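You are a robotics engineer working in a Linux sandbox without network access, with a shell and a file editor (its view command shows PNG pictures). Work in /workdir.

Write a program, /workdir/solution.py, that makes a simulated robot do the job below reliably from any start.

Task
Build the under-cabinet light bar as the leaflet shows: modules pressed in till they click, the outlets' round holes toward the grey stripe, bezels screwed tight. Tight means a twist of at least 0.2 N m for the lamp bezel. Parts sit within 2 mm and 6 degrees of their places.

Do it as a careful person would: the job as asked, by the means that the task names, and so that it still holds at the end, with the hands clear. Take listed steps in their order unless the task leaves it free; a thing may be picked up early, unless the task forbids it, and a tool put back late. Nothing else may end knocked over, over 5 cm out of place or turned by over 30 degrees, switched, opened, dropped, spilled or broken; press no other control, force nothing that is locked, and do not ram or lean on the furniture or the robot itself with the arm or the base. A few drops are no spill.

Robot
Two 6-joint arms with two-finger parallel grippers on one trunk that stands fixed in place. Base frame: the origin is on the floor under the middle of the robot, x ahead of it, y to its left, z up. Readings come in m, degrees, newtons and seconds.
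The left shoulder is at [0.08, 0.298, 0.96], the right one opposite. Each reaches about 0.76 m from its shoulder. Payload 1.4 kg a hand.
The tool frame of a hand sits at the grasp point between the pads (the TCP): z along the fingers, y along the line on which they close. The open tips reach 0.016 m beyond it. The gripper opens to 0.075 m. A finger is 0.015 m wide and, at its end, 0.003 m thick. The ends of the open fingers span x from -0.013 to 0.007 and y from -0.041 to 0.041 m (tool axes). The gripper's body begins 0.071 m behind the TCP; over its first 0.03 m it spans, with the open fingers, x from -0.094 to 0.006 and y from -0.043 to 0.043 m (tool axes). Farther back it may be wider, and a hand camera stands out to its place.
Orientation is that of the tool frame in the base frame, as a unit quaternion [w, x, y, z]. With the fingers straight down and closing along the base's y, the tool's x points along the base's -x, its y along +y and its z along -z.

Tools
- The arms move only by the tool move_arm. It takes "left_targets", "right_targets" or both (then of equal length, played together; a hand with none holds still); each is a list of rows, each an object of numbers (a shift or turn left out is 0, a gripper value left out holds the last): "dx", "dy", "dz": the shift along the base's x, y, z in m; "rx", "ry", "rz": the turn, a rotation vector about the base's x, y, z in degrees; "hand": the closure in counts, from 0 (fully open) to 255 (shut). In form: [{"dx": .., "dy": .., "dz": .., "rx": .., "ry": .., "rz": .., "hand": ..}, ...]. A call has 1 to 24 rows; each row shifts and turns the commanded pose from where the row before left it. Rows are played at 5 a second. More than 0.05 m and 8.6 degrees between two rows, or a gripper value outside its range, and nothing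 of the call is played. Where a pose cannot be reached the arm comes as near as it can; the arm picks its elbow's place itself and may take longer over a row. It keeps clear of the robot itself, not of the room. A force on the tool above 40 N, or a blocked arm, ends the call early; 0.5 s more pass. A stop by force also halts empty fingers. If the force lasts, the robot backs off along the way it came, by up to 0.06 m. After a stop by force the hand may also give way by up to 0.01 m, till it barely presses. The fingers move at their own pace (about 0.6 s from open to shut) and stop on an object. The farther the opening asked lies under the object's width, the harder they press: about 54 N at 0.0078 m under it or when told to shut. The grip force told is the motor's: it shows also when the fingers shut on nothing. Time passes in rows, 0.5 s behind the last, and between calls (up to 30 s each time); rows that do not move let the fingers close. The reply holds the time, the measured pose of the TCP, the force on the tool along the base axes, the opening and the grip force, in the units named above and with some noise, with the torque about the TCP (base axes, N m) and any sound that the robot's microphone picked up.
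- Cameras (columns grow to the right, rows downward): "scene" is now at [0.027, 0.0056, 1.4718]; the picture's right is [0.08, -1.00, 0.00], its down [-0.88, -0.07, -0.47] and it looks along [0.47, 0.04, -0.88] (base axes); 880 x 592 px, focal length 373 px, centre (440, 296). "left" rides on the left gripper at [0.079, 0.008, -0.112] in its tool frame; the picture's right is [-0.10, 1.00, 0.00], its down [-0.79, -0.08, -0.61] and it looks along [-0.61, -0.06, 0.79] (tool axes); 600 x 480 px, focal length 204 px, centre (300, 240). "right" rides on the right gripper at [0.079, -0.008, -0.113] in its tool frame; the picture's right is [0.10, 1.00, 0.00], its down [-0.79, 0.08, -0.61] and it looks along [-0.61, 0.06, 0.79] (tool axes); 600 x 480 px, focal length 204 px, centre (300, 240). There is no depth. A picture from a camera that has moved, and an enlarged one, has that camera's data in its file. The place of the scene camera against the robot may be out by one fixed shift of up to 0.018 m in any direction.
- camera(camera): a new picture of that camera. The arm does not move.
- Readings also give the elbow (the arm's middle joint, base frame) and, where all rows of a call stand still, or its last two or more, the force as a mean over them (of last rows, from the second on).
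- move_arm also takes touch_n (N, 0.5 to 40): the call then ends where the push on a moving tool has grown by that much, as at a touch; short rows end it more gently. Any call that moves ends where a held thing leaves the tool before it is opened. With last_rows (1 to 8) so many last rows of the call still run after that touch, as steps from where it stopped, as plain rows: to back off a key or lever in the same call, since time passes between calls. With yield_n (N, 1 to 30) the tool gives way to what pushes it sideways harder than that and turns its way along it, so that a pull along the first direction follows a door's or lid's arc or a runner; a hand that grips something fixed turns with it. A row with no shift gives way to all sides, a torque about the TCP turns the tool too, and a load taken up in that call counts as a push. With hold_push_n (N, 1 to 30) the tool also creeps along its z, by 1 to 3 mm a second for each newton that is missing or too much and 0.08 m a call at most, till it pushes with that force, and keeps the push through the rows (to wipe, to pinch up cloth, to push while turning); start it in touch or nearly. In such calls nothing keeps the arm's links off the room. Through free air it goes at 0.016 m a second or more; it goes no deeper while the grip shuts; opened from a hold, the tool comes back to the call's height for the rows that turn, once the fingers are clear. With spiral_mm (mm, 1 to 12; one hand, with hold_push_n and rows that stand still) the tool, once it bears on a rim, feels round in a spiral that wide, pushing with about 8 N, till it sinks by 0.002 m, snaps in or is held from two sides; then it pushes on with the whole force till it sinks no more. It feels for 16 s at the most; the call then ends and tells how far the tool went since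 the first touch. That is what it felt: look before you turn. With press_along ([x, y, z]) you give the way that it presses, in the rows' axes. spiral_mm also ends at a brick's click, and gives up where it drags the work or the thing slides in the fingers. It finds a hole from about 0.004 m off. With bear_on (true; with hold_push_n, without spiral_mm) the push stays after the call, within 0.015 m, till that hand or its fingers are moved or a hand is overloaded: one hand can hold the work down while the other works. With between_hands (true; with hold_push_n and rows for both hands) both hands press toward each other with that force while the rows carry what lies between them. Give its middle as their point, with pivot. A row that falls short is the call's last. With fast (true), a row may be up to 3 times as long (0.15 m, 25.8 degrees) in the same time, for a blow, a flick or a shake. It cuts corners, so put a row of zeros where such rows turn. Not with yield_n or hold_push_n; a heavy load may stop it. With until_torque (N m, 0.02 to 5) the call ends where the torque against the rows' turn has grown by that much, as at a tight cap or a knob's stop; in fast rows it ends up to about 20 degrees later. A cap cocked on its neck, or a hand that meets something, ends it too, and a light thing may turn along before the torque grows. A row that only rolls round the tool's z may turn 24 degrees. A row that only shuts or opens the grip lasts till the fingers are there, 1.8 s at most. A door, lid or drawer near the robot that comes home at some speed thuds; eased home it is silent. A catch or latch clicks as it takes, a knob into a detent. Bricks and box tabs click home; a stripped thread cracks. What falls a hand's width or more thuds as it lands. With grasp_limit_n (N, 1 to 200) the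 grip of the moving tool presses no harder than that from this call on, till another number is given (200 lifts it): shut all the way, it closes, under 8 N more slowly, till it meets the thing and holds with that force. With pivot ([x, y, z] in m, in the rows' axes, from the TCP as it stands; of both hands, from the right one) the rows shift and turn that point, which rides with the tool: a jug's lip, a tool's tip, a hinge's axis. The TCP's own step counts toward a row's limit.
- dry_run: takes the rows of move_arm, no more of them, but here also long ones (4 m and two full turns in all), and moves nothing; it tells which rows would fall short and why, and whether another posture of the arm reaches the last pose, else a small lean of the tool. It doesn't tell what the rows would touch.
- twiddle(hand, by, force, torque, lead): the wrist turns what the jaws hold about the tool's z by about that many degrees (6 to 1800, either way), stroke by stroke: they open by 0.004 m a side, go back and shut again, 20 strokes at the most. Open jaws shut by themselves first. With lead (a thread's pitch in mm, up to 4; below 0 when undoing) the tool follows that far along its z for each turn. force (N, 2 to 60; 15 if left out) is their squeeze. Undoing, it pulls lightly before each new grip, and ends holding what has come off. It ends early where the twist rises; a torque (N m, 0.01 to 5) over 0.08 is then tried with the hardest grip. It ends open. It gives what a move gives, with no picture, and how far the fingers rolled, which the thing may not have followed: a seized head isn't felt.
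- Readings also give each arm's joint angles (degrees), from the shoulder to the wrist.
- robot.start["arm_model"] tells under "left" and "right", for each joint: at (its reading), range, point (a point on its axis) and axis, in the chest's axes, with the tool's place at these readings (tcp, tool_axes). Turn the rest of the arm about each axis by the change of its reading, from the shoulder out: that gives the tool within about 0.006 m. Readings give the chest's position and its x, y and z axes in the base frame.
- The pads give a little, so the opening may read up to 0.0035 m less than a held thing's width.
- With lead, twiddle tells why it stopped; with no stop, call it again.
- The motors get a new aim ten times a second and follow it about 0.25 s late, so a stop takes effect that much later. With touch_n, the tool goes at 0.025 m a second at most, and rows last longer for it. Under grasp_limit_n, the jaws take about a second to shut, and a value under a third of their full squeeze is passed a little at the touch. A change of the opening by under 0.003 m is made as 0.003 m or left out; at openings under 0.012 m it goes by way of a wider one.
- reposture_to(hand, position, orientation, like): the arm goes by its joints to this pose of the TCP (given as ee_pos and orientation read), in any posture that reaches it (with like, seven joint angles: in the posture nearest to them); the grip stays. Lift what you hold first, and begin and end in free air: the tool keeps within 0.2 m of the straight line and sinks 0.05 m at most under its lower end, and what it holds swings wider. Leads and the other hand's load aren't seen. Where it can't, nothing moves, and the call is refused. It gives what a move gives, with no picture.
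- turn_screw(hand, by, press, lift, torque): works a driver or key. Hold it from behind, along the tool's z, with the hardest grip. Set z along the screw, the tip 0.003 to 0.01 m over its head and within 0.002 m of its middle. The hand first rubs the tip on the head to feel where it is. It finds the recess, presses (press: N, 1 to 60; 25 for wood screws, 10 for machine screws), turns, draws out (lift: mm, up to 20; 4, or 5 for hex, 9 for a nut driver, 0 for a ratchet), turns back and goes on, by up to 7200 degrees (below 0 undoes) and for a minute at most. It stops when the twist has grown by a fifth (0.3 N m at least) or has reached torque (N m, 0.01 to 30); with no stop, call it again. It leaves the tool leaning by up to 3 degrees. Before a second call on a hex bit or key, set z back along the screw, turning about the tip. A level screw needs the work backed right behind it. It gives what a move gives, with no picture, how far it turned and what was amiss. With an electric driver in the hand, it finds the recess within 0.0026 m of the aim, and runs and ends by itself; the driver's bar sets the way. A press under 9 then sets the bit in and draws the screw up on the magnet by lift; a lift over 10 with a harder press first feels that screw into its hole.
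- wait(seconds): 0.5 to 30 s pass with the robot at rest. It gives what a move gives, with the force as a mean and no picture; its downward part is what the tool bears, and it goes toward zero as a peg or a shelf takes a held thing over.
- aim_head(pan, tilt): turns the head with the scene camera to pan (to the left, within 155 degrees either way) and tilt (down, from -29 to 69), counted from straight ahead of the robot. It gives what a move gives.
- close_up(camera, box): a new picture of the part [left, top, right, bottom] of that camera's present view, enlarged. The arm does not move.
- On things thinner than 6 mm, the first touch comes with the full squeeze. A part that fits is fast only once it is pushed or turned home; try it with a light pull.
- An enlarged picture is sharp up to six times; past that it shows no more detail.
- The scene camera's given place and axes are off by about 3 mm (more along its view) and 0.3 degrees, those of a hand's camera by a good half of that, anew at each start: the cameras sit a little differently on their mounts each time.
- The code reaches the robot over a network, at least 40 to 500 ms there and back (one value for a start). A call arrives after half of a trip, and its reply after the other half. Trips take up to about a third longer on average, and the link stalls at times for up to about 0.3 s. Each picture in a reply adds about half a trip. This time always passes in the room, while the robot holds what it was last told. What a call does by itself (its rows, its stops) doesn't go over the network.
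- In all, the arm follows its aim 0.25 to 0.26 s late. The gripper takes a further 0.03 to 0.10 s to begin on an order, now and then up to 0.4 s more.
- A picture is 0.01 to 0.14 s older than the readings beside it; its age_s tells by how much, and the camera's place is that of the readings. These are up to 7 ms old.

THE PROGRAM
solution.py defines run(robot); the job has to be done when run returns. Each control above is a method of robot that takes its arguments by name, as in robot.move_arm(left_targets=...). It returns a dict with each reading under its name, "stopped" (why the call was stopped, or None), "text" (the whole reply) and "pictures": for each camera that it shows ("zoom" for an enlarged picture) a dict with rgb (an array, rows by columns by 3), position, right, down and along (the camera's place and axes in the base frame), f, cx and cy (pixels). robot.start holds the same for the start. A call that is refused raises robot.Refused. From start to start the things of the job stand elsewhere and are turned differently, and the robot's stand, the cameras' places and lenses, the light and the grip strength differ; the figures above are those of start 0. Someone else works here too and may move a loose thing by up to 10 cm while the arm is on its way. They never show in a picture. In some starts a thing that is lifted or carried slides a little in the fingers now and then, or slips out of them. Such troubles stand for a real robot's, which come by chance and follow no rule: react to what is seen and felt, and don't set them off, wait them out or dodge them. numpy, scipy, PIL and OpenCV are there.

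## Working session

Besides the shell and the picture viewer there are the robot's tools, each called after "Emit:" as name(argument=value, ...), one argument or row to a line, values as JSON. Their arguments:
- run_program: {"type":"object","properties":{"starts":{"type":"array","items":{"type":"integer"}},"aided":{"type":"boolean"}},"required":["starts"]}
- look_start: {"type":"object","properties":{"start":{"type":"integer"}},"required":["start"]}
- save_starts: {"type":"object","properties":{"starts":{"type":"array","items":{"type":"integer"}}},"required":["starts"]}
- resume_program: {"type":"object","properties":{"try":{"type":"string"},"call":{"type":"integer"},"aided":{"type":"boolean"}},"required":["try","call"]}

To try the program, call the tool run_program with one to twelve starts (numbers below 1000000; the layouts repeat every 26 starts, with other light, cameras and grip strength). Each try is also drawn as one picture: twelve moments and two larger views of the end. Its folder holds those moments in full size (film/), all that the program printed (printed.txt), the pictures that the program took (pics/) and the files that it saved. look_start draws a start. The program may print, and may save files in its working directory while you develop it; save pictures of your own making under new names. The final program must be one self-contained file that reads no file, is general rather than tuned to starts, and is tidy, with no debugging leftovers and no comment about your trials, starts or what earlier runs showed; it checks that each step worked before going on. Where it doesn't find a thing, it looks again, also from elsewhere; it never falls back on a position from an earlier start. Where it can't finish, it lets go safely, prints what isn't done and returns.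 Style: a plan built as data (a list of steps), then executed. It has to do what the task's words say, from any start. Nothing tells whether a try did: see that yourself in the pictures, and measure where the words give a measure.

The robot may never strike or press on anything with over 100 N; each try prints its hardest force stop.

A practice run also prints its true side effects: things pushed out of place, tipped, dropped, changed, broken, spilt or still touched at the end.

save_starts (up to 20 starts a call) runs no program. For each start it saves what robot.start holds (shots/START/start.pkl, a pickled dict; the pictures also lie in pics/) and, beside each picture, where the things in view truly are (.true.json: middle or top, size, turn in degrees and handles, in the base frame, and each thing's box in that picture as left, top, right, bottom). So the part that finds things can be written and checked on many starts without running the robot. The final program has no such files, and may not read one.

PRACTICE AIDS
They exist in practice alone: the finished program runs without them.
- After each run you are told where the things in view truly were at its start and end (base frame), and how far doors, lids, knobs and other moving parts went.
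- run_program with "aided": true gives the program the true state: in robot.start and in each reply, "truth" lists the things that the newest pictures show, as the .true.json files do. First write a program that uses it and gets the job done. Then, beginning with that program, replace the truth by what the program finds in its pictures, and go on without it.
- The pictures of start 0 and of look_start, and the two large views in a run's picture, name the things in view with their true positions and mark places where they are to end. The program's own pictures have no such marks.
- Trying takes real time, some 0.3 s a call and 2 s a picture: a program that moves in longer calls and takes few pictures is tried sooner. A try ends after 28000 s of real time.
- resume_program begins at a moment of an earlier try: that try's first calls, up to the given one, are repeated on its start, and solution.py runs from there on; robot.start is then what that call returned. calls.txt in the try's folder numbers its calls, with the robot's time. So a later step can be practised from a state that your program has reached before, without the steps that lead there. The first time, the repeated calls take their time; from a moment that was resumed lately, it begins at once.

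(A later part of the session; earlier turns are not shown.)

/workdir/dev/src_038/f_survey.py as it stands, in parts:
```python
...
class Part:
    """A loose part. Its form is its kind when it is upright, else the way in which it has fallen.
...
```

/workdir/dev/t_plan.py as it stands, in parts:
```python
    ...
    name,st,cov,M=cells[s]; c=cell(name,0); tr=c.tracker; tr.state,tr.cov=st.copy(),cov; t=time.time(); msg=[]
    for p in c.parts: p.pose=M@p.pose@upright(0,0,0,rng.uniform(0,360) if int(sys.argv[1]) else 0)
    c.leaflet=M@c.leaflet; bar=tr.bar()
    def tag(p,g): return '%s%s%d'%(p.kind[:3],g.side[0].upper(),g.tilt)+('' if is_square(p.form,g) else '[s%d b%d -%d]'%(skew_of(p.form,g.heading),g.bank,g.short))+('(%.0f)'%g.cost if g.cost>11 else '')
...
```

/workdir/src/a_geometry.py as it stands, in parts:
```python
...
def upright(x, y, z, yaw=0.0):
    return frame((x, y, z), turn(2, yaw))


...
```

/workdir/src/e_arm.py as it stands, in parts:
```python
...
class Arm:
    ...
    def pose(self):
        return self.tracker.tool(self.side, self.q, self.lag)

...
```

```bash
cd /workdir && cat src/d_tracker.py src/e_arm.py
```

```text
# ---------------------------------------------------------------- where things truly are

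ARM_STATE = {"left": 0, "right": 21}
SCENE_STATE, BAR_STATE, PART_STATE = slice(42, 48), slice(48, 51), slice(51, 57)
SHIFT_STATE = {"left": slice(57, 60), "right": slice(60, 63)}
BACKLASH, LEAST_BEND = 0.13, 15.0
JOINT_SCATTER = 0.17
TRUEST_AT = {"left": (0.47, 0.28, 0.845), "right": (0.47, -0.28, 0.845)}
REACHES = ((2, 1.2, 0.7, 0.5), (6, 4, 3, 2, 1.2, 0.7, 0.5))


def twist(values):
    return frame(values[:3] * MM, rot(values[3:] * DEG))


def fading(side):
    return slice(ARM_STATE[side] + 15, ARM_STATE[side] + 21)


class Tracker:
    """A Kalman filter over the arms' errors, the cameras' mounts, the bar and one part (mm, degrees).

    Each arm has six joint offsets, three sags, six mount errors, six offsets that fade as it moves,
    and a shift that about undoes the offsets in the middle of its working space.
    """

    def __init__(self):
        self.mounts = {}
        self.shape, self.holder, self.nominal = None, None, np.eye(4)
        self.built = BAR
        self.reset()

    def reset(self):
        arm_mean = np.r_[np.zeros(6), 0.4, 0.15, 2.0, np.zeros(12)]
        arm_spread = np.r_[[1.0] * 3, [2.3] * 3, 0.4, 0.4, 1.5, [1.8] * 3, [0.17] * 3, [JOINT_SCATTER] * 6]
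        self.state = np.r_[arm_mean, arm_mean, np.zeros(15), 0, 0, 1, 0, 0, 1]
        root = np.diag(np.r_[arm_spread, arm_spread, [10] * 3, [0.3] * 3, 30, 30, 5, np.zeros(6), [2] * 6])
        for side, first in ARM_STATE.items():
            slopes = jacobian(side, joints(side, frame(TRUEST_AT[side], attitude(0, 0))), (0, 0, 0))[:3]
            root[SHIFT_STATE[side]] -= slopes * DEG / MM @ root[first:first + 6]
        self.cov = root @ root.T

    def offsets(self, side, q, lag, state=None):
        own = (self.state if state is None else state)[ARM_STATE[side]:]
        a, b, c = np.sin(np.cumsum(q[1:4]) * DEG)
        wrist = 0.12 * c
        elbow = wrist + 0.48 * b
        sag = np.r_[0, own[6:9] * (elbow + 0.77 * a, elbow, wrist), 0, 0]
        return own[:6] + sag + own[15:21] - BACKLASH * lag

    def shift(self, side, true, state=None):
        """How far the tool lies from where its true joint angles put it; near full stretch it falls short."""
        shift, along = (self.state if state is None else state)[SHIFT_STATE[side]] * MM, stretch(true)
        gain = shift @ along
        return shift - along * max(0.9 * gain, -0.6 * gain) * math.exp(-(true[2] / 22) ** 2)

    def tool(self, side, q, lag, state=None):
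        true = q + self.offsets(side, q, lag, state)
        return shifted(forward(side, true), self.shift(side, true, state))

    def readings(self, side, pose, lag):
        """The joint readings at which the tool truly has this pose."""
        true = np.full(6, 90.0)
        for _ in range(6):
            true = joints(side, shifted(pose, -self.shift(side, true)), LEAST_BEND)
        return true - self.offsets(side, true, lag)

    def camera(self, picture, state=None):
        state = self.state if state is None else state
        if picture.hand is None:
            return picture.read @ twist(state[SCENE_STATE])
        side, (q, lag, _) = picture.camera, picture.hand
        return self.tool(side, q, lag, state) @ self.mount(side, state)

    def mount(self, side, state):
        return self.mounts[side] @ twist(state[ARM_STATE[side] + 9:ARM_STATE[side] + 15])

    def bar(self, state=None):
        x, y, yaw = (self.state if state is None else state)[BAR_STATE]
        return upright(x * MM, y * MM, BAR_Z, yaw)

    def part(self, state=None):
        """The followed part's pose: in the frame of the hand or the bar that holds it, else in the base frame."""
        return self.nominal @ twist((self.state if state is None else state)[PART_STATE])

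    def follow(self, shape, pose, spread, holder=None):
        self.shape, self.holder, self.nominal = shape, holder, pose
        self.state[PART_STATE] = 0
        self.cov[PART_STATE], self.cov[:, PART_STATE] = 0, 0
        self.loosen(PART_STATE, spread)

    def twin(self):
        other = copy.copy(self)
        other.state, other.cov = self.state.copy(), self.cov.copy()
        return other

    def place_bar(self, pose, spread):
        self.state[BAR_STATE] = *pose[:2, 3] / MM, yaw_of(pose)
        self.cov[BAR_STATE], self.cov[:, BAR_STATE] = 0, 0
        self.loosen(BAR_STATE, spread)

    def forget(self):
        self.follow(None, np.eye(4), np.zeros(6))

    def loosen(self, where, spread):
        self.cov[where, where] += np.diag(np.array(spread, float) ** 2)

    def arm_moved(self, side, travel):
        keep = np.ones(len(self.state))
        where = fading(side)
        keep[where] = np.exp(-(travel + min(3, 10 * travel.max())) / 20)
        self.state *= keep
        self.cov *= np.outer(keep, keep)
        self.loosen(where, JOINT_SCATTER * np.sqrt(1 - keep[where] ** 2))

    def seen(self, picture, what, state=None):
        """Pose of the bar, the part or the hand in the camera's axes."""
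        state = self.state if state is None else state
        if what == "hand":
            return inverse(self.mount(picture.camera, state))
        if what == "part" and self.holder in SIDES:
            return inverse(self.mount(self.holder, state)) @ self.part(state)
        pose = inverse(self.camera(picture, state))
        if what == "bar" or self.holder == "bar":
            pose = pose @ self.bar(state)
        return pose if what == "bar" else pose @ self.part(state)

    def _slopes(self, picture, what):
        """How the pose in the camera's axes twists with each entry of the state."""
        back = inverse(self.seen(picture, what))
        slopes = np.zeros((6, len(self.state)))
        start = ARM_STATE.get(picture.camera)
        own = np.r_[SCENE_STATE] if start is None else np.r_[start:start + 21, SHIFT_STATE[picture.camera]]
        for k in np.r_[own, BAR_STATE, PART_STATE]:
            state = self.state.copy()
            state[k] += 0.01
            change = self.seen(picture, what, state) @ back
            slopes[:, k] = np.r_[change[:3, 3], rotvec(change[:3, :3])] / 0.01
        return slopes

    def edges(self, picture, what):
        bar, blockers = self.seen(picture, "bar"), []
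        if picture.hand is not None:
            blockers.append((hand_shape(picture.hand[2]), self.seen(picture, "hand"), 1.2 * MM))
        if what == "part":
            blockers.append((self.built, bar, -0.5 * MM))
            return visible_edges(picture, self.shape, self.seen(picture, "part"), blockers)
        if self.shape is not None and self.holder in (None, "bar", picture.camera):
            blockers.append((self.shape, self.seen(picture, "part"), 1.5 * MM))
        return visible_edges(picture, self.built, bar, blockers)

    def _guesses(self, picture, what, span, rolls, count):
        """States for the best of a grid of shifts across the view, and of rolls about it."""
        edges = self.edges(picture, what)
        if len(edges) < 12:
            return []
        ray = unit(np.median(edges[:, :3], axis=0))
        middle = ray * np.median(np.linalg.norm(edges[:, :3], axis=1))
        a = unit(np.cross(ray, (0, 1, 0)))
        b = np.cross(ray, a)
        steps = np.linspace(-span, span, 2 * min(25, int(span * picture.f / middle[2] / 1.5) + 1) + 1)
        shifts = (steps[:, None, None] * a + steps[:, None] * b).reshape(-1, 3)
        scores = []
        for roll in rolls:
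            rolled, spin = edges.copy(), rot(ray * roll * DEG)
            rolled[:, :3], rolled[:, 3:6] = edges[:, :3] @ spin.T, edges[:, 3:6] @ spin.T
            scores.append(shift_scores(picture, rolled, shifts).reshape(len(steps), -1))
        rows = [np.r_[a, np.cross(middle, a)], np.r_[b, np.cross(middle, b)], np.r_[0, 0, 0, ray]]
        used = 3 if len(rolls) > 1 else 2
        slopes = np.array(rows[:used]) @ self._slopes(picture, what)
        noise = np.diag(np.array([0.1 * MM, 0.1 * MM, 0.5 * DEG])[:used] ** 2)
        gain = self.cov @ slopes.T @ np.linalg.inv(slopes @ self.cov @ slopes.T + noise)
        return [self.state + gain @ np.array([steps[i], steps[j], rolls[k] * DEG])[:used]
                for k, i, j in peaks(np.array(scores), count)]

    def _measure(self, picture, what, reach, slopes):
        edges = self.edges(picture, what)
        if len(edges) < 12:
            return None
        points = edges[:, :3]
        normals = picture.normals(points, edges[:, 3:6])
        scale = picture.f / points[:, 2]
        reach = max(1.2, reach * MM * float(np.median(scale)))
        offset, strength, glare = picture.trace(points, normals, edges[:, 6], reach)
        push = np.c_[normals, -(normals * points[:, :2]).sum(1) / points[:, 2]] * scale[:, None]
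        noise = np.hypot(0.3 + 0.1 * glare, 0.1 * MM * scale)
        weight = edges[:, 7] * (1 - 0.6 * glare * (strength < 0.35))
        return (np.c_[push, np.cross(points, push)] @ slopes, offset, strength, weight, noise, reach)

    def _refine(self, pictures, what, start, reaches):
        """Draws the state onto the pictures' edges. Returns the covariance and the share of edges found."""
        slopes, identity = None, np.eye(len(start))
        for reach in reaches:
            if slopes is None or reach > 1.5:
                slopes = [self._slopes(picture, what) for picture in pictures]
            found = [self._measure(picture, what, reach, slope) for picture, slope in zip(pictures, slopes)]
            found = [measured for measured in found if measured]
            step = np.zeros(len(start))
            for _ in range(4):
                normal, pull = 0 * identity, 0 * step
                for rows, offset, strength, weight, noise, pixels in found:
                    miss = (offset - rows @ step) / np.maximum(1.5 * noise, 0.4 * pixels)
                    weights = weight * strength ** 2 / (1 + miss ** 2) ** 2 / noise ** 2 / (1 + weight.sum() / 60)
                    normal += rows.T @ (rows * weights[:, None])
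                    pull += rows.T @ (weights * offset)
                cov = np.linalg.solve(identity + self.cov @ normal, self.cov)
                step = start - self.state + cov @ (pull - normal @ (start - self.state))
            self.state = self.state + step
        hits = sum(weight @ ((abs(offset - rows @ step) < 2.2 * noise) & (strength > 0.35))
                   for rows, offset, strength, weight, noise, _ in found)
        return (cov + cov.T) / 2, hits / (8 + sum(measured[3].sum() for measured in found))

    def _best_fit(self, pictures, what, span, rolls, enough):
        start = self.state
        guesses = self._guesses(pictures[0], what, span * MM, rolls, 3) if span else []
        best = (0.0, start, self.cov)
        order = REACHES[::-1] if what == "bar" and len(rolls) > 1 else REACHES
        for reaches, guess in itertools.product(order, guesses[:1] + [start] + guesses[1:]):
            if best[0] > enough + 0.1 * (reaches is order[0]):
                break
            self.state = guess
            cov, share = self._refine(pictures, what, start, reaches)
            if share > best[0]:
                best = (share, self.state, cov)
        return best

    def fit(self, pictures, what, span=0, rolls=(0,), least=0.5, enough=0.65):
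        """Fits the bar or the part, first sought up to span (mm) from where it is expected.

        Returns the share of its edges that were found. Under the least share nothing is changed;
        with enough, other guesses aren't tried.
        """
        share, state, cov = self.twin()._best_fit(pictures, what, span, rolls, enough)
        if 0 < share < least and pictures[0].hand is not None:
            looser = self.twin()
            looser.loosen(fading(pictures[0].camera), [2 * JOINT_SCATTER] * 6)
            share, state, cov = looser._best_fit(pictures, what, span, rolls, enough)
        if share >= least:
            self.state, self.cov = state, cov
        return share
# ---------------------------------------------------------------- arms

FRICTION = np.array([0.36, 1.4, 0.7, 0.68, 0.66, 0.58])
STIFFNESS = np.array([80, 80, 80, 10, 10, 10]) * DEG
PARK_JOINTS = {"left": np.array([55.0, 10, 90, 75, 0, 0]), "right": np.array([-55.0, 10, 90, 75, 0, 0])}
OPEN = 75 * MM
DOWN = np.array([0, 0, -1.0])


class Trouble(Exception):
    """Something didn't go as it should."""


def read_pose(reply, side):
    w, x, y, z = reply[side + "_orientation"]
    return frame(reply[side + "_ee_pos"], Rotation.from_quat([x, y, z, w]).as_matrix())


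def counts(gap):
    return float(np.clip(255 * (1 - gap / OPEN), 0, 255))


class Arm:
    """Moves one arm to true poses, leading each joint by its friction."""

    def __init__(self, robot, tracker, side):
        self.robot, self.tracker, self.side = robot, tracker, side
        self.q = joints(side, read_pose(robot.start, side))
        self.aim, self.lag = self.q.copy(), np.zeros(6)
        self.friction = FRICTION.copy()
        self.doubt = np.array([np.diag([0.5, (0.3 * friction) ** 2]) for friction in FRICTION])
        self.reply, self.gap, self.clicks = robot.start, robot.start[side + "_finger_gap"], 0
        model, eye = robot.start["arm_model"][side], Picture(side, robot.start["pictures"][side])
        chest = frame(robot.start["chest position"], np.array(robot.start["chest axes"]).T)
        u, _, vt = np.linalg.svd(np.array(model["tool_axes"]).T)
        tracker.mounts[side] = inverse(chest @ frame(model["tcp"], u @ vt)) @ eye.read

    def pose(self):
        return self.tracker.tool(self.side, self.q, self.lag)

    def view(self):
        """A stand-in for a picture taken now, to tell where things would show."""
        return View(self.side, (self.q, self.lag, self.gap))

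    def wanted(self, pose):
        return self.tracker.readings(self.side, pose, self.lag)

    def note(self, reply):
        q = joints(self.side, read_pose(reply, self.side))
        self.tracker.arm_moved(self.side, np.maximum(abs(q - self.q) - 0.1, 0))
        self.q, self.reply, self.gap = q, reply, reply[self.side + "_finger_gap"]
        self.clicks += bool(re.search(r"heard:.*(snap|click)", reply["text"]))
        if reply["stopped"]:
            self.restart()

    def restart(self):
        """After a stop the robot aims at where the tool is."""
        self.aim = self.q.copy()
        self.doubt[:, 0, 0] += 2

    def line(self, pose, start=None, step=25 * MM):
        """Joint readings along a straight way."""
        start = self.pose() if start is None else start
        shift, spin = pose[:3, 3] - start[:3, 3], rotvec(pose[:3, :3] @ start[:3, :3].T)
        n = max(1, math.ceil(norm(shift) / step), math.ceil(norm(spin) / (5 * DEG)))
        return [self.wanted(frame(start[:3, 3] + shift * k / n, rot(spin * k / n) @ start[:3, :3]))
                for k in range(1, n + 1)]

    def sweep(self, goal, start=None, pace=1.0):
        """Joint readings along a way on which all joints turn evenly."""
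        start = self.q if start is None else start
        n = 1
        while True:
            path = [start + (goal - start) * k / n for k in range(n + 1)]
            longest = max(self._steps(a, b) for a, b in zip(path, path[1:])) / pace
            if longest <= 1:
                return path[1:]
            n = math.ceil(n * longest)

    def _steps(self, a, b):
        distance, angle = apart(forward(self.side, a), forward(self.side, b))
        return max(distance / 0.045, angle / 8)

    def strain(self, q, point, force):
        """How far the soft joints' aim must lie beyond them for a point of the tool to push so."""
        return jacobian(self.side, q, point)[:3].T @ force / STIFFNESS

    def rows(self, path, point=(0, 0, 0), force=(0, 0, 0)):
        """Rows for a way of joint readings; the commanded pose is taken to follow them."""
        rows, last = [], self.q
        for q in path:
            moving = np.clip(abs(q - last) / 0.15, 0, 1)
            self.lag = self.lag + moving * (np.sign(q - last) - self.lag)
            rows += self.rows_to(q + self.lag * self.friction + (self.strain(q, point, force) if any(force) else 0))
            last = q
        return rows

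    def rows_to(self, aim):
        rows = []
        for q in self.sweep(aim, self.aim):
            a, b = forward(self.side, self.aim), forward(self.side, q)
            values = np.r_[b[:3, 3] - a[:3, 3], rotvec(b[:3, :3] @ a[:3, :3].T) / DEG]
            rows.append(dict(zip(("dx", "dy", "dz", "rx", "ry", "rz"), map(float, values))))
            self.aim = q.copy()
        return rows

    def play(self, rows, may_stop=False, **options):
        """Plays rows and tells whether all of them ran."""
        for first in range(0, len(rows), 24):
            self.note(self.robot.move_arm(**{self.side + "_targets": rows[first:first + 24]}, **options))
            if self.reply["stopped"] and may_stop:
                return False
            if self.reply["stopped"]:
                raise Trouble(f"the {self.side} arm was stopped: {self.reply['stopped']}")
        return True

    def follow(self, path, rest=3):
        """Goes a way through free air."""
        start = self.q
        before = (self.q, self.aim, self.lag)  #D
        self.play(self.rows(path) + [{}] * rest)
        moves(self, before, path, rest)  #D
        if rest > 1:
            self.learn(start, path[-1])

    def learn(self, start, goal):
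        """Where the joints came to rest tells of their true aim and their friction."""
        error = self.q - goal
        if apart(forward(self.side, self.q), forward(self.side, goal))[0] > 0.03:
            self.restart()
            raise Trouble(f"the {self.side} arm didn't get where it was sent")
        self.doubt[:, 0, 0] += 0.02 + np.minimum(abs(self.q - start) / 120, 0.4)
        self.doubt[:, 1, 1] += (0.03 * FRICTION) ** 2
        sliding = ((self.q - start) * self.lag > 0.3) | (error * self.lag < -0.15)
        for k in np.flatnonzero(sliding & (abs(self.lag) > 0.9)):
            slope = np.array([1, -self.lag[k]])
            gain = self.doubt[k] @ slope / (slope @ self.doubt[k] @ slope + 0.1)
            self.doubt[k] -= np.outer(gain, slope @ self.doubt[k])
            self.aim[k], self.friction[k] = (self.aim[k], self.friction[k]) + gain * np.clip(error[k], -2, 2)
        self.friction = np.clip(self.friction, 0.3 * FRICTION, 2 * FRICTION)

    def go(self, pose, step=25 * MM, rest=3):
        self.follow(self.line(pose, step=step), rest)

    def rise(self, height, step=10 * MM):
        self.go(raised(self.pose(), height), step, rest=2)

    def bear(self, keys, point, rest=1, **options):
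        """Goes through pairs of a pose and the force with which a point of the tool is to push there."""
        rows = []
        self.lag[1] = 1
        for pose, force in keys:
            q = self.wanted(pose)
            rows += self.rows_to(q + self.lag * self.friction * (1, 1, 1, 0, 0, 0) + self.strain(q, point, force))
        return self.play(rows + [{}] * rest, **options)

    def firm_push(self, pose, point, force):
        """The straightest push with this downward force that the soft joints can give, if there is one."""
        q, away = self.wanted(pose), outward(self.side, pose)
        for slant in np.arange(0, 0.46, 0.05):
            push = force * (DOWN + slant * away)
            distance, angle = apart(forward(self.side, q), forward(self.side, q + self.strain(q, point, push)))
            if distance < 0.122 and angle < 18:
                return push
        return None

    def relax(self):
        """Stops pushing, and stays."""
        self.play(self.rows_to(self.q + np.clip(self.aim - self.q, -0.5 * self.friction, 0.5 * self.friction)) + [{}])

    def spread(self, gap):
        if abs(gap - self.gap) > 1.5 * MM:
            self.play([{"hand": counts(gap)}])

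    def shut(self, force):
        self.play([{"hand": 255}, {}], grasp_limit_n=force)

    def picture(self, around=None, radius=None):
        """The hand camera's whole view, or an enlarged one round a point in the camera's axes."""
        if around is None:
            data = self.robot.camera(camera=self.side)["pictures"][self.side]
        else:
            whole = self.robot.start["pictures"][self.side]
            size = np.array(np.shape(whole["rgb"])[1::-1])
            middle = np.array([whole["cx"], whole["cy"]]) + whole["f"] * around[:2] / around[2]
            half = size / size[1] * np.clip(whole["f"] * radius / around[2], size[1] / 12, size[1] / 2.2)
            middle = np.clip(middle, half + 0.01, size - half - 0.01)
            data = enlarge(self.robot, self.side, middle - half, middle + half)
        picture = Picture(self.side, data)
        q = joints(self.side, picture.read @ inverse(self.tracker.mounts[self.side]))
        picture.hand = (q, self.lag.copy(), self.gap)
        return picture


def enlarge(robot, camera, low, high):
    return robot.close_up(camera=camera, box=[float(v) for v in (*low, *high)])["pictures"]["zoom"]


def move_both(left, right, left_path, right_path):
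    starts = left.q, right.q
    rows = [left.rows(left_path), right.rows(right_path)]
    count = max(map(len, rows)) + 3
    rows = [own + [{}] * (count - len(own)) for own in rows]
    for first in range(0, count, 24):
        reply = left.robot.move_arm(left_targets=rows[0][first:first + 24], right_targets=rows[1][first:first + 24])
        left.note(reply)
        right.note(reply)
        if reply["stopped"]:
            raise Trouble(f"the arms were stopped: {reply['stopped']}")
    left.learn(starts[0], left_path[-1])
    right.learn(starts[1], right_path[-1])
```

```bash
cd /workdir && cat dev/lc.py dev/dbg.py dev/build.py; sed -n 1,80p src/f_survey.py
```

```text
import sys; sys.path.insert(0,'/workdir/dev')
exec(open('/workdir/dev/replay.py').read())
class Dummy:
    Refused=KeyError
    start=None
def cell(run,k):
    return restore(Dummy(),'/workdir/runs/%s/ck_%s.pkl'%(run,k))
"""development helpers, exec'd after the sources"""
import pickle, os, time, glob, sys, traceback
np.set_printoptions(suppress=True, linewidth=250, precision=1)
_dev = {'n': 0, 'robot': None}
def log(*a): print('%4d' % (_dev['robot'].n if _dev['robot'] else 0), *a)
def overlay(tr, picture, whats, up=1.5):
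    im = cv2.resize(picture.rgb[:, :, ::-1], None, fx=up, fy=up, interpolation=cv2.INTER_CUBIC)
    for what in whats:
        e = tr.edges(picture, what)
        for u, v in picture.project(e[:, :3]) * up - 0.5:
            cv2.circle(im, (int(u * 16), int(v * 16)), 14, (255, 0, 255) if what == 'part' else (0, 160, 0), -1, cv2.LINE_AA, 4)
    return im
def _name(tag):
    os.makedirs('fits', exist_ok=True); return 'fits/%04d_%s.jpg' % (_dev['robot'].n, tag)
def keep(rgb, tag): cv2.imwrite(_name(tag), rgb[:, :, ::-1], [1, 85])
def shown(tr, pictures, share, housing, wide):
    cv2.imwrite(_name('look'), np.hstack([overlay(tr, p, ['bar', 'part'] if wide else ['part'], 720 / p.size[1]) for p in pictures]), [1, 85])
    log('  look %.2f' % share, tr.state[PART_STATE], *(['bar %.2f' % housing, tr.state[BAR_STATE]] if wide else []))
def rel(T):
    return np.r_[T[:3, 3] * 1000, rotvec(T[:3, :3]) / DEG].round(1)
class Counted:
    def __init__(self, robot, n=0): self.__dict__.update(robot=robot, n=n, time=0); _dev['robot'] = self
    def __getattr__(self, k):
        v = getattr(self.robot, k)
        if not callable(v) or k == 'Refused': return v
        def call(**a):
            self.__dict__['n'] += 1
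            r = v(**a); self.__dict__['time'] = r.get('time_s', self.time)
            for l in r['text'].split('\n'):
                if k == 'move_arm' and not l.startswith(('left_', 'right_', 'left joints', 'right joints', 'chest', 'head', 'time_s', 'truth', 'stops so far')): log('  **', l[:260])
            return r
        return call
def ckpt(cell, name):
    r = cell.robot
    for a in cell.arms.values(): a.reply = {k: v for k, v in a.reply.items() if k != 'pictures'}
    state = dict(n=r.n, start=r.start, tracker=dict(cell.tracker.__dict__), arms={s: {k: v for k, v in a.__dict__.items() if k not in ('robot', 'tracker')} for s, a in cell.arms.items()},
                 cell={k: v for k, v in cell.__dict__.items() if k not in ('robot', 'tracker', 'arms', 'arm', 'plan', 'step')}, side=cell.arm.side, step=cell.step.name)
    class P(pickle.Pickler):
        def persistent_id(self, o):
            if isinstance(o, Shape):
                for k, s in SHAPES.items():
                    if s is o: return ('shape', k)
            if type(o).__name__ in ('Part', 'Shape', 'Picture'): return ('obj', type(o).__name__, id(o), {k: None if k == '_field' else v for k, v in o.__dict__.items()})
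    with open('ck_%s.pkl' % name, 'wb') as f: P(f).dump(state)
    log('CKPT', name, 't=%.0f' % r.time)
    if name == _dev.get('last'): raise SystemExit
def restore(robot, path, Cell=None):
    memo = {}
    class U(pickle.Unpickler):
        def persistent_load(self, p):
            if p[0] == 'shape': return SHAPES[p[1]]
            if p[2] not in memo: memo[p[2]] = object.__new__(globals()[p[1]]); memo[p[2]].__dict__.update(p[3])
            return memo[p[2]]
    state = U(open(path, 'rb')).load()
    r = Counted(robot, state['n']); r.__dict__['start'] = state['start']
    cell = Builder(r, make_plan()); cell.__dict__.update(state['cell']); cell.tracker.__dict__.update(state['tracker'])
    for s, a in cell.arms.items(): a.__dict__.update(state['arms'][s])
    t = cell.tracker; k = len(Tracker().state) - len(t.state); t.state, t.cov = np.pad(t.state, (0, k)), np.pad(t.cov, (0, k))
    cell.arm = cell.arms[state.get('side', 'left')]
    if 'step' in state: cell.step = next(s for s in cell.plan if s.name == state['step'])
    else:
        k = 18 - sum(cell.needed.values()); cell.done = {s.name for s in cell.plan[:k]}; cell.informed = cell.calibrated = True; cell.take_stock()
    return cell
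def truth(robot, *names, camera='scene'):
    for t in robot.camera(camera=camera).get('truth', []):
        if any(n in t['name'] for n in names): log('   T', t['name'], t['centre'], t['yaw'], t['tilt'], {k: v for k, v in t.items() if k not in ('name', 'centre', 'size', 'yaw', 'tilt', 'foot_top_z', 'box')})
def quiet():
    """keeps the tool's reply short: the log goes to out.txt"""
    sys.stdout = open('out.txt', 'w', buffering=1)
def moves(arm, before, path, rest):
    with open('moves.pkl', 'ab') as f: pickle.dump((_dev['robot'].n, arm.side, before, np.array(path), rest, arm.q, arm.aim, arm.lag, arm.friction), f)
def full(robot, last=None, c=None):
    quiet(); _dev['last'] = last
    try:
        if c is None: c = Builder(Counted(robot), make_plan())
        c.build(); c.withdraw(); log('FINISHED' if not c.open_steps() else 'GAVE UP')
    except SystemExit: pass
    except BaseException:
        print(traceback.format_exc()); ckpt(c, 'end')
    return c
def again(robot, folder, k, last=None):
    return full(robot, last, restore(robot, '/workdir/runs/%s/ck_%s.pkl' % (folder, k)))
def stash(cell, part, picture):
    tr = cell.tracker
    with open('exam_%04d.pkl' % _dev['robot'].n, 'wb') as f:
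        pickle.dump(dict(state=tr.state, cov=tr.cov, mounts=tr.mounts, done=[s.name for s in cell.done_steps()], form=part.form, pose=part.pose, camera=picture.camera, hand=picture.hand,
                         data=dict(rgb=picture.rgb, f=picture.f, cx=picture.centre[0], cy=picture.centre[1], position=picture.read[:3, 3], right=picture.read[:3, 0], down=picture.read[:3, 1], along=picture.read[:3, 2])), f)
"""python dev/build.py [out]  -> final file;  python dev/build.py --dev 'body of run' -> self-contained file with logs"""
import glob,re,sys
dev='--dev' in sys.argv
out=[]
for f in sorted(glob.glob('/workdir/src/[a-z]_*.py')):
    out.append(''.join(l for l in open(f) if dev or not l.rstrip().endswith('#D')).strip('\n'))
s='\n\n\n'.join(out)+'\n'
if dev:
    body=sys.argv[2] if len(sys.argv)>2 else 'full(robot)'
    s+='\n\n'+open('/workdir/dev/dbg.py').read()+'\n\ndef run(robot):\n'+''.join('    '+l+'\n' for l in body.split('\n'))
else:
    bad=re.findall(r'.*(?<![.\w])(?:log|rel|shown|keep|moves|ckpt|stash)\(.*',s); assert not bad, bad
compile(s,'solution.py','exec')
open(sys.argv[1] if len(sys.argv)>1 and not dev else '/workdir/solution.py','w').write(s); print(len(s.split('\n')),'lines')
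# ---------------------------------------------------------------- the table seen from the head

AREA_X, AREA_Y = (0.16, 0.86), (-0.60, 0.60)
MAP_SCALE = 1400
OUTLINES = [("lens", 10.05, 180, ("lamp", "reflector", "lens")), ("bezel", 39, 180, ("bezel",)),
            ("outlet", 32.05, 7.5, ("outlet",)), ("cover", 29.9, 5, ("cover",))]
LEAST_MATCH = {"lamp": 0.55, "reflector": 0.38, "lens": 0.65, "bezel": 0.47, "outlet": 0.42, "cover": 0.45}
HALF_TURN = upright(0, 0, 0, 180)


class Part:
    """A loose part. Its form is its kind when it is upright, else the way in which it has fallen.

    It is checked once that form is certain. An outlet's or a cover's yaw may be out by a half turn till it is sure.
    """

    def __init__(self, form, pose, facing=1.0, checked=False):
        self.kind = FALLS[form].kind if form in FALLS else form
        self.form, self.pose, self.checked, self.belief, self.set_downs = form, pose, checked, 0.0, 0
        self.weigh(facing)

    @property
    def sure(self):
        return self.checked and self.belief > 0.3

    @property
    def standing(self):
        return self.form == self.kind and self.pose[2, 3] < TABLE_Z + 1.5 * MM and lean_of(self.pose) < 2

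    @property
    def middle(self):
        return apply(self.pose, SHAPES[self.form].middle)

    def near(self, other, distance):
        return norm((self.middle - other.middle)[:2]) < distance

    def weigh(self, facing):
        """Adds what a picture tells of the way it faces. Tells whether the pose stays."""
        belief = self.belief + facing
        self.pose, self.belief = self.pose if belief >= 0 else self.pose @ HALF_TURN, min(abs(belief), 1.5)
        return belief >= 0


def overhead(pictures, camera_pose):
    """The head's pictures joined into one that looks straight down from the same eye."""
    eye, axes = camera_pose[:3, 3], np.array([[0.0, -1, 0], [-1, 0, 0], [0, 0, -1]])
    f, centre = MAP_SCALE * (eye[2] - TABLE_Z), MAP_SCALE * np.array([AREA_Y[1] - eye[1], AREA_X[1] - eye[0]])
    size = tuple(int(MAP_SCALE * np.ptp(span)) for span in (AREA_Y, AREA_X))
    rgb = np.zeros((size[1], size[0], 3), np.uint8)

    def lens(focal, middle):
        return np.array([[focal, 0, middle[0] - 0.5], [0, focal, middle[1] - 0.5], [0, 0, 1]])

    for picture in pictures:
        warp = lens(picture.f, picture.centre) @ camera_pose[:3, :3].T @ axes @ np.linalg.inv(lens(f, centre))
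        cv2.warpPerspective(picture.rgb, warp, size, rgb, cv2.INTER_LINEAR | cv2.WARP_INVERSE_MAP,
                            cv2.BORDER_TRANSPARENT)
    return Picture("map", {"rgb": rgb, "f": f, "cx": centre[0], "cy": centre[1], "position": eye,
                           "right": axes[:, 0], "down": axes[:, 1], "along": axes[:, 2]})


def search_outline(view, samples, height, yaws, count):
    """The best upright poses anywhere on the table for level edges at one height."""
    field = cv2.resize(cv2.GaussianBlur(view.field(), (0, 0), 1.0), None, fx=0.5, fy=0.5,
                       interpolation=cv2.INTER_AREA)
    eye = view.read[:3, 3]
    scale = view.f / (eye[2] - height) / 2
    scores = []
    for yaw in yaws:
        points, tangents = ((samples[:, k:k + 3] @ turn(2, yaw).T)[:, 1::-1] * -1 for k in (0, 3))
        pixels = np.rint(points * scale).astype(int)
        half = abs(pixels).max(0)
        template = np.zeros((2 * half[1] + 1, 2 * half[0] + 1, 4), np.float32)
        code = edge_code(np.c_[tangents[:, 1], -tangents[:, 0]], samples[:, 9]) / len(samples)
        np.add.at(template, tuple((pixels + half).T[::-1]), code)
        padded = cv2.copyMakeBorder(field, half[1], half[1], half[0], half[0], cv2.BORDER_CONSTANT)
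        scores.append(cv2.matchTemplate(padded, template, cv2.TM_CCORR))
    scores = np.array(scores)
    best = scores.max(0)
    found = []
```

```bash
cd /workdir && python - <<'E'
s=open('dev/t_plan.py').read()
s=s.replace("    for p in c.parts: p.pose=M@p.pose@upright(0,0,0,rng.uniform(0,360) if int(sys.argv[1]) else 0)\n",
"    c.parts=[Part(p.kind,M@p.pose@upright(0,0,0,rng.uniform(0,360) if int(sys.argv[1]) else 0),checked=True) for p in c.parts]; c.mishaps=[]\n")
open('dev/t_plan.py','w').write(s)
E
(python dev/t_plan.py 0 1 2 3 4 5 6 > /tmp/p1.txt 2>&1 &) ; python dev/t_plan.py 0 7 8 9 10 11 12 > /tmp/p2.txt 2>&1; sleep 20; cat /tmp/p1.txt /tmp/p2.txt
```

```text
1 4s [12.  -9.9] covL27 covR0> covR15 outL18 outR39> outL21 usbR42 swiL42m5 lamL15 lamL24 lamR27 refL12 refL27 refR18 lenL12 lenL24 lenR21 bezL18 bezL21 bezL39
2 13s [-10.   4.] covL18[s-7 b-11 -0]> covL12 covR9 outL24 outR33> outL30 usbR51> usbR30 swiR27 g: bezL42> lamL21 lamL33 lamR39 refL12 refL27 refR36 lenL15 lenR30 lenR39 bezL15 bezL36 bezR15
3 6s [-1.3  9.6] covL9 covR42 outL27> outL18 outR0> outL21 usbR58[s-7 b-5 -3](16)> usbL30 swiR39 lamL15 lamL21 lamL39 refL12 refL15 refR21 lenL12 lenL18 lenR21 bezL12 bezL30 bezR24
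4 3s [-13.6   0.8] covL15 covR9 outR36> outL30 outR33> outR42 usbR33 swiR21 lamL24 lamR30 lamR18 refL18 refR24 refR12 lenL18 lenR24 lenR12 bezL27 bezR24 bezR39
5 10s [2.8 3. ] covL24 covR6 outR42 outR30> outR36 usbR15 swiR18 lamL24 lamR24 lamR15 refL18 refR18 refL30> refR12 lenL33 lenR30 lenR55[s0 b0 -2](21)> lenR12 bezR42 bezR30 bezL54> bezR12
6 4s [16.1  7.8] covL3 covR51> covR12 outL33 outR42> outL33 usbR42 swiR30 lamL15 lamL27 lamR24 refL12 refL18 refR15 lenL12 lenL21 lenR18 bezL12 bezL24 bezL39
7 13s [ -5.4 -15.5] covR0> covL24 covL46[s-30 b0 -0](11)> covR24 outL39 outR45(12)>8 outL42m5 usbR48(13)> usbR39 swiR36 g: bezR52[s0 b0 -7](24)> lamL30 lamR42 lamR30 refL24 refR36 refR24 lenL24 lenR36 lenR24 bezL27 bezR39 bezL45> bezR27
8 7s [ 4.8 -8.4] covL18 covR33[s30 b23 -0](13)> covR21 outL33 outL33 usbR42 swiR33m5 lamL27 lamL39 lamR33 refL21 refL33 refR24 lenL21 lenR39 lenR30 bezL21 bezL60(11)> bezL33 bezR51[s0 b0 -3](16)> bezR27
9 7s [  3.8 -13.9] covL18 covR27 outR48(13)> outL30 outR57[s15 b-5 -0](14)> outL33 usbR3> usbL45 swiR45m5 g: bezL51> g: bezL39> lamL27 lamL36 lamL0> lamR36 refL18 refL27 refR30 lenL21 lenL45 lenR36 bezL21 bezL42 bezR33
10 6s [-26.9  -4.2] covL-3> covL27 covR0> covR21 outL9> outL45 outR45[s22 b5 -0](17)>8 outL45m7 usbR45> usbR36 swiR33 g: bezR51> g: bezL51> lamL39 lamR42 lamR27 refL30 refR33 refR21 lenL33 lenR33 lenR36 bezL33 bezR36 bezL64[s0 b0 -11](33)> bezR24
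11 4s [-1.9 -2. ] covL12 covR54(12)> covR12 outL27 outL45m5 usbR45m4 swiR21 lamL21 lamR30 lamR18 refL15 refR24 refR12 lenL15 lenR27 lenR24 bezL18 bezR24 bezR12
12 9s [11.  16.9] covL18 covR42> covR24 outR15> outL27 outR21> outL30 usbL39 swiL45m4 g: lenR52[s0 b-6 -2](17)> g: bezL45> lamL24 lamL30 lamR36 refL18 refL24 refR30 lenL18 lenL45 lenR39 bezL39 bezL27 bezL45
```

```bash
cd /workdir && sed -n 80,310p src/f_survey.py; cat src/c_vision.py
```

```text
    found = []
    for row, column in peaks(best, count, 15):
        y, x = eye[1::-1] - (np.array([column, row]) + 0.5 - view.centre / 2) / scale
        found.append((best[row, column], x, y, yaws[scores[:, row, column].argmax()]))
    return found


def slide(view, edges, pose, span):
    """The pose moved along its y to where the edges (camera axes) suit the picture best."""
    steps = np.arange(-span, span + 1)[:, None] * MM * pose[:3, 1]
    return shifted(pose, steps[shift_scores(view, edges, steps @ view.read[:3, :3]).argmax()])


def find_bar(view, built, about=0.0):
    """The housing's pose, turned about so: found by its level edges, and lengthwise by those that run across."""
    level = built.samples[(abs(built.samples[:, 2]) < 7 * MM) & (built.samples[:, 9] != 0)]
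    yaw = search_outline(view, level, BAR_Z, about + np.arange(-60, 61, 3), 1)[0][3]
    _, x, y, yaw = search_outline(view, level, BAR_Z, yaw + np.arange(-2, 2.1), 1)[0]
    pose = upright(x, y, BAR_Z, yaw)
    seen = inverse(view.read) @ pose
    edges = visible_edges(view, built, seen)
    return slide(view, edges[abs(edges[:, 3:6] @ seen[:3, 1]) < 0.7], pose, 0 if built is BAR else 80)


def match_shape(view, shape, x, y, yaws, span, blockers, step=1):
    """Score and pose of the best fit of a whole shape that lies on the table with its middle near a place."""
    back, origin = inverse(view.read), frame(shape.middle * (-1, -1, 0))
    steps = np.arange(-span, span + 0.1, step) * MM
    shifts = np.array([(a, b, 0) for a in steps for b in steps])
    best = (0.0, None)
    for yaw in yaws:
        pose = upright(x, y, TABLE_Z, yaw) @ origin
        edges = visible_edges(view, shape, back @ pose, blockers)
        if len(edges) > 40:
            scores = shift_scores(view, edges, shifts @ back[:3, :3].T)
            if scores.max() > best[0]:
                best = (float(scores.max()), shifted(pose, shifts[scores.argmax()]))
    return best


def match_forms(view, kind, x, y, span, blockers):
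    """Score and best fit for each way in which such a part can lie near a place."""
    for form in [kind] + [name for name, fall in FALLS.items() if fall.kind == kind]:
        shape = WHOLE.get(form, SHAPES[form])
        even = kind in ROUND and abs(shape.rest[2, 2]) > 0.99
        _, pose = match_shape(view, shape, x, y, [180] if even else np.arange(0, 360, 7.5), span, blockers, 1.5)
        if pose is not None:
            yaws = [180] if even else yaw_of(pose) + np.arange(-6, 7, 2)
            score, pose = match_shape(view, shape, *apply(pose, shape.middle)[:2], yaws, 2, blockers, 0.5)
            yield score, Part(form, pose, 0)


def colours(picture, pose, points):
    """Colours at points (mm) of a thing whose pose is given in the camera's axes."""
    return picture.sample(picture.project(apply(pose, np.array(points, float) * MM))[None])[0]


def ring(radius, z):
    return [(radius * math.cos(a), radius * math.sin(a), z) for a in np.arange(12) * np.pi / 6]


def patch(x, y, z, count=5):
    return list(itertools.product(*(np.linspace(np.min(v), np.max(v), count if np.ptp(v) else 1) for v in (x, y, z))))


def tint(rgb, table):
    """Brightness, warmth and greenness of colours against the table's."""
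    red, green, blue = np.moveaxis(np.log(np.asarray(rgb, np.float32) + 4) - np.log(table + 4), -1, 0)
    return (red + green + blue) / 3, red - blue, green - (red + blue) / 2


def colour_fits(kind, shade):
    """Whether a thing's colours, given by shade for points on it, suit this kind."""
    def grey(points, darkest):
        light, warmth, green = np.median(shade(points), 1)
        return light > darkest and warmth < -0.2 and abs(green) < 0.12

    if kind == "bezel":
        return np.median(shade(ring(8, 39))[0]) < np.median(shade(ring(21, 39))[0]) - 0.6
    if kind == "cover":
        return grey(patch((-35, 35), (-3, 3), 30), -0.8)
    if kind == "outlet":
        return grey(patch((-17, 17), (-12, 12), 32, 2) + patch(0, (-14, 14), 32, 2), -1.2)
    z = 18 if kind == "lamp" else 12
    light, _, green = shade(patch((-9, 9), (-9, 9), z, 9))
    yellow = np.percentile(green, 92) - np.percentile(green, 10) > 0.1 and np.median(light) > 0
    even = np.ptp(np.percentile(np.r_[light, shade(ring(14, 11))[0]], (8, 92))) < 0.25 and np.median(light) > 0.1
    if kind == "lamp":
        return yellow and grey(ring(15, 15.6), -0.2)
    if kind == "lens":
        return even and not yellow and grey(ring(14, 11), 0.1)
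    return not even and not yellow and np.median(shade(ring(17.8, 10.9))[1]) < -0.1


def module_kind(shade, eye):
    """Which module it is; eye is the camera's place in the module's axes."""
    if np.median(shade(patch((-9, 9), (-6, 6), 35))[2]) < -0.12:
        return "switch"
    if abs(eye[0]) > abs(eye[1]):
        side = patch(math.copysign(21, eye[0]), (-12, 12), 26.5)
    else:
        side = patch((-15, 15), math.copysign(17.5, eye[1]), 26.5)
    light = np.median(shade(side)[0]) + np.median(shade(patch((-17, 17), (-12, 12), 32, 2))[0])
    return "outlet" if light > 0.48 else "usb"


def slot_sense(picture, pose, eye):
    """Which way a cover faces, by whether the slot's two edges show on its near side."""
    bands = [np.log(colours(picture, pose, patch(x, math.copysign(7.75, eye[1]), (3, 19))) + 6)
             for x in ((-17.5, -15.5), (-10, -8), (8, 10), (15.5, 17.5))]
    contrast = min(np.percentile(abs(a - b).max(1), 65) for a, b in (bands[:2], bands[2:]))
    slot = np.clip((contrast - 0.15) * 10, -1, 1) * np.clip(abs(eye[1]) * 6 - 0.8, 0, 1)
    return -np.sign(eye[1]) * slot * (1 if slot > 0 else np.clip(abs(unit(eye[:2])[1]) * 4 - 2.2, 0, 1))


def seam_sense(picture, pose, eye):
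    """Which way a cover faces, by the seam on its near end: that lies toward its closed side."""
    across = np.linspace(-3.5, 3.5, 29)
    face = colours(picture, pose, [(math.copysign(40, eye[0]), y, z) for z in range(6, 21) for y in across])
    profile = np.log(face.mean(1) + 6).reshape(-1, len(across)).mean(0)
    ridge = abs(2 * profile[3:-3] - profile[:-6] - profile[6:])
    behind, ahead = ridge[:8].max(), ridge[-8:].max()
    return 3 * (ahead - behind) / (ahead + behind + 0.08) * np.clip(abs(eye[0]) * 5 - 1, 0, 1)


def facing(kind, picture, pose):
    """Above 0 if an outlet's hole or a cover's slot is where its shape has it, below 0 if opposite."""
    if kind == "outlet":
        ahead, behind = (np.sort(colours(picture, pose, patch((6.5 * s, 10 * s), (-1.5, 1.5), 32)).mean(1))[12]
                         for s in (1, -1))
        return float((behind - ahead) / (max(ahead, behind) + 5))
    if kind == "cover":
        eye = unit(inverse(pose)[:3, 3] - (0, 0, 15 * MM))
        return float(slot_sense(picture, pose, eye) + (seam_sense(picture, pose, eye) if picture.hand else 0))
    return 1.0


def yaw_by_stripe(view, bar):
    """The housing's yaw at which its x points away from the grey stripe."""
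    yaw = wrap(yaw_of(bar), 180)
    seen = inverse(view.read) @ upright(*bar[:3, 3], yaw)
    side = [np.median(colours(view, seen, patch(-40, (-200, 200), z, 40))) for z in range(-22, -7)]
    return yaw if min(side) < 0.8 * np.median(side) else yaw + 180


def table_colour(view, bar):
    seen = inverse(view.read) @ frame(bar[:3, 3])
    for depth in (-60, 250):
        found = colours(view, seen, patch((-300, depth), (-BAR_END, BAR_END), -33, 20))
        if found.any(1).mean() > 0.5:
            break
    return np.median(found[found.any(1)], 0)


def find_parts(view, bar):
    """Every upright part on the table, the clearest first."""
    back, table = inverse(view.read), table_colour(view, bar)
    blockers = [(BAR, back @ bar, 1 * MM)]
    found = []
    for outline, height, step, kinds in OUTLINES:
        samples = SHAPES[outline].samples
        top = samples[(abs(samples[:, 2] - height * MM) < 0.2 * MM) & (samples[:, 5] == 0)]
        places = search_outline(view, top, TABLE_Z + height * MM, np.arange(0, 180, step), 30)
        for (score, x, y, yaw), kind in itertools.product(places, kinds):
            if score < 0.3 or (abs(apply(inverse(bar), (x, y, 0))[:2]) < (45 * MM, (BAR_END + 16) * MM)).all():
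                continue
            yaws = [0] if kind in ROUND else yaw + step * np.array([-0.35, 0, 0.35])
            score, pose = match_shape(view, SHAPES[kind], x, y, yaws, 5 if kind == "lamp" else 3, blockers)

            def shade(points):
                return np.array(tint(colours(view, back @ pose, points), table))

            if score > LEAST_MATCH[kind] and colour_fits(kind, shade):
                name = module_kind(shade, inverse(back @ pose)[:3, 3]) if kind == "outlet" else kind
                if name == "usb" and abs(facing("outlet", view, back @ pose)) > 0.5:
                    name = "outlet"
                found.append((score, Part(name, pose, facing(name, view, back @ pose))))
    parts = []
    for _, part in sorted(found, key=lambda entry: -entry[0]):
        if not any(part.near(other, 33 * MM) for other in parts):
            parts.append(part)
    return parts


def blank(image, view, shape, pose, border):
    """Wipes a thing's outline, and so many pixels round it, off an image that matches the view."""
    outline = cv2.convexHull(view.project(apply(inverse(view.read) @ pose, shape.corners)).astype(np.int32))
    cv2.fillConvexPoly(image, outline, 0)
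    cv2.polylines(image, [outline], True, 0, 2 * border)


def find_strays(view, kind, things, expected):
    """Parts of a kind, lying in any way, that would account for edges off the known things; the likeliest first."""
    free = np.ones(view.rgb.shape[:2], np.float32)
    for shape, pose in things:
        blank(free, view, shape, pose, 14 if np.ptp(shape.corners) > 0.2 else 4)
    view, eye, found = view.masked(free), view.read[:3, 3], []
    busy = cv2.GaussianBlur((view.field()[..., :2] ** 2).sum(2), (0, 0), 20)
    blockers = [(shape, inverse(view.read) @ pose, 1 * MM) for shape, pose in things[:1]]
    pixels = np.indices(busy.shape) - view.centre[::-1, None, None]
    x, y = eye[:2, None, None] - pixels * (eye[2] - TABLE_Z - 12 * MM) / view.f
    nearness = 1 / (1 + ((x - expected[0]) ** 2 + (y - expected[1]) ** 2) / 0.4 ** 2)
    for spot in map(tuple, peaks(busy * nearness ** 3, 5, 31)):
        options = list(match_forms(view, kind, x[spot], y[spot], 15, blockers))
        log("  stray?", "%d %d busy %.3f" % (x[spot] * 1000, y[spot] * 1000, busy[spot]), *["%s %.2f" % (p.form[len(kind):], s) for s, p in options])  #D
        score, part = max(options, key=lambda option: option[0], default=(0, None))
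        found.append((score * nearness[spot], part))
    return [part for score, part in sorted(found, key=lambda option: -option[0]) if score > 0.3]


def find_clutter(view, bar, parts):
    """Heights of the coloured things that lie on the table, over the overhead picture's pixels."""
    coloured = abs(tint(cv2.GaussianBlur(view.image, (0, 0), 2), table_colour(view, bar))[2]) > 0.1
    coloured[:, ndimage.binary_dilation(coloured.mean(0) > 0.5, iterations=8)] = False
    coloured = cv2.morphologyEx(coloured.astype(np.uint8), cv2.MORPH_OPEN, np.ones((5, 5), np.uint8))
    for part in parts:
        blank(coloured, view, SHAPES[part.form], part.pose, 12)
    return coloured * np.float32(0.016)


def find_leaflet(view, bar):
    """The pose of the leaflet's foot: the nearest long straight edge behind the housing."""
    level = LEAFLET.samples[:, 2] == 0
    lines = [line for line in search_outline(view, LEAFLET.samples[level], TABLE_Z, np.arange(-6, 6.1, 0.5), 60)
             if line[1] > bar[0, 3] + 0.1]
    _, x, y, yaw = min((line for line in lines if line[0] > 0.75 * lines[0][0]), key=lambda line: line[1],
                       default=(0, AREA_X[1], 0, 0))
    foot, sides = upright(x, y, TABLE_Z, yaw), LEAFLET.samples[~level]
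    seen = inverse(view.read) @ foot
    edges = np.c_[apply(seen, sides[:, :3]), sides[:, 3:6] @ seen[:3, :3].T, sides[:, [9, 11]]]
    return slide(view, edges, foot, 200)
# ---------------------------------------------------------------- pictures

View = collections.namedtuple("View", "camera hand")


class Picture:
    """One camera picture with the camera's place as the robot reads it."""

    def __init__(self, camera, data):
        self.camera = camera
        self.rgb = np.asarray(data["rgb"])
        self.f, self.centre = float(data["f"]), np.array([data["cx"], data["cy"]], float)
        u, _, vt = np.linalg.svd(np.array([data["right"], data["down"], data["along"]], float).T)
        self.read = frame(data["position"], u @ vt)
        self.image = cv2.GaussianBlur(self.rgb.astype(np.float32), (0, 0), 0.8)
        self.size = np.array(self.rgb.shape[1::-1])
        self.hand = None
        self._field = None

    def project(self, points):
        return self.centre + self.f * points[..., :2] / np.maximum(points[..., 2:], 1e-3)

    def inside(self, points, border=3):
        uv = self.project(points)
        return (points[..., 2] > 0.03) & ((uv > border) & (uv < self.size - border)).all(-1)

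    def sample(self, uv, image=None):
        maps = (uv - 0.5).astype(np.float32).reshape(-1, uv.shape[-2], 2)
        values = cv2.remap(self.image if image is None else image, maps, None, cv2.INTER_LINEAR,
                           borderMode=cv2.BORDER_REPLICATE)
        return values.reshape(*uv.shape[:-1], -1)

    def normals(self, points, tangents):
        along = unit(self.project(points + 1e-4 * tangents) - self.project(points))
        return np.c_[along[:, 1], -along[:, 0]]

    def field(self):
        """Edge direction (as a doubled angle) and brightness slope, both scaled to at most one."""
        if self._field is None:
            self._field = edge_field(self.image)
        return self._field

    def masked(self, mask):
        """This picture with no edges where the mask is 0."""
        other = copy.copy(self)
        other._field = self.field() * mask[..., None]
        return other

    def trace(self, points, normals, polarity, reach):
        """Pixel offsets along the normals to the likeliest edges, their strength, and the glare beside them."""
        steps = np.arange(-math.ceil(reach) - 2, math.ceil(reach) + 2.1, 0.5)
        lines = self.project(points)[:, None] + steps[:, None] * normals[:, None]
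        across = normals[:, None, ::-1] * (1, -1)
        profile = sum(self.sample(lines + k * across) for k in (-1.2, 0, 1.2)) / 3
        slope = profile[:, 3:] - profile[:, :-3]
        size = np.sqrt((slope ** 2).mean(2))
        size = np.where(slope.sum(2) * polarity[:, None] < 0, 0.1 * size, size)
        steps = steps[:-3] + 0.75
        strength = size / (size + 3 + 0.03 * profile[:, 1:-2].mean(2))
        peak = (size[:, 1:-1] >= size[:, :-2]) & (size[:, 1:-1] > size[:, 2:])
        score = peak * (strength ** 2 * size ** 0.25 * np.exp(-0.5 * (steps / reach) ** 2))[:, 1:-1]
        rows, best = np.arange(len(points)), score.argmax(1) + 1
        a, b, c = size[rows, best - 1], size[rows, best], size[rows, best + 1]
        offset = steps[best] + 0.25 * np.clip((a - c) / np.minimum(a - 2 * b + c, -1e-6), -1, 1)
        brighter = slope[rows, best].mean(1) / (profile[rows, best + 1].mean(1) + 10)
        beside = np.clip(best + np.where(brighter > 0, 6, -3), 0, profile.shape[1] - 1)
        glare = np.clip((profile[rows, beside].mean(1) - 238) / 12, 0, 1)
        offset += 0.45 * np.tanh(2 * brighter) + 0.3 * glare * np.sign(brighter)
        return offset, strength[rows, best] * peak[rows, best - 1], glare


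def edge_field(image, blur=1.0):
    image = cv2.GaussianBlur(image, (0, 0), 0.7)
    gx, gy = cv2.Sobel(image, cv2.CV_32F, 1, 0) / 8, cv2.Sobel(image, cv2.CV_32F, 0, 1) / 8
    xx, yy, xy = (gx * gx).mean(2), (gy * gy).mean(2), (gx * gy).mean(2)
    power = xx + yy + (1.5 + 0.02 * image.mean(2)) ** 2
    field = np.dstack([(xx - yy) / power, 2 * xy / power, gx.mean(2) / np.sqrt(power), gy.mean(2) / np.sqrt(power)])
    return cv2.GaussianBlur(field, (0, 0), blur)


def edge_code(normals, polarity):
    """What edge_field holds on an ideal edge."""
    x, y, signed = normals[:, 0], normals[:, 1], abs(polarity)
    return np.c_[(x * x - y * y) * (1 - signed), 2 * x * y * (1 - signed), x * polarity, y * polarity]


def visible_edges(picture, shape, pose, blockers=()):
    """A shape's edges in camera axes; pose and the blockers' poses are in camera axes too."""
    edges = shape.edges(inverse(pose)[:3, 3])
    edges[:, :3], edges[:, 3:6] = apply(pose, edges[:, :3]), edges[:, 3:6] @ pose[:3, :3].T
    edges = edges[picture.inside(edges[:, :3])]
    for other, place, margin in blockers:
        back = inverse(place)
        edges = edges[~other.hides(apply(back, edges[:, :3]), back[:3, 3], margin)]
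    return edges


def shift_scores(picture, edges, shifts):
    """How well the edges lie on the picture's edges after each of the shifts (camera axes)."""
    edges = edges[::max(1, len(edges) // 150)]
    code = edge_code(picture.normals(edges[:, :3], edges[:, 3:6]), edges[:, 6]) * edges[:, 7:]
    points = edges[None, :, :3] + shifts[:, None]
    values = picture.sample(picture.project(points), picture.field()) * picture.inside(points)[..., None]
    return np.einsum("snk,nk->s", values, code) / edges[:, 7].sum()


def peaks(scores, count, width=3):
    """Indices of the highest local maxima of an array."""
    found = np.argwhere(scores == ndimage.maximum_filter(scores, width, mode="nearest"))
    return found[np.argsort(-scores[tuple(found.T)])[:count]]
```

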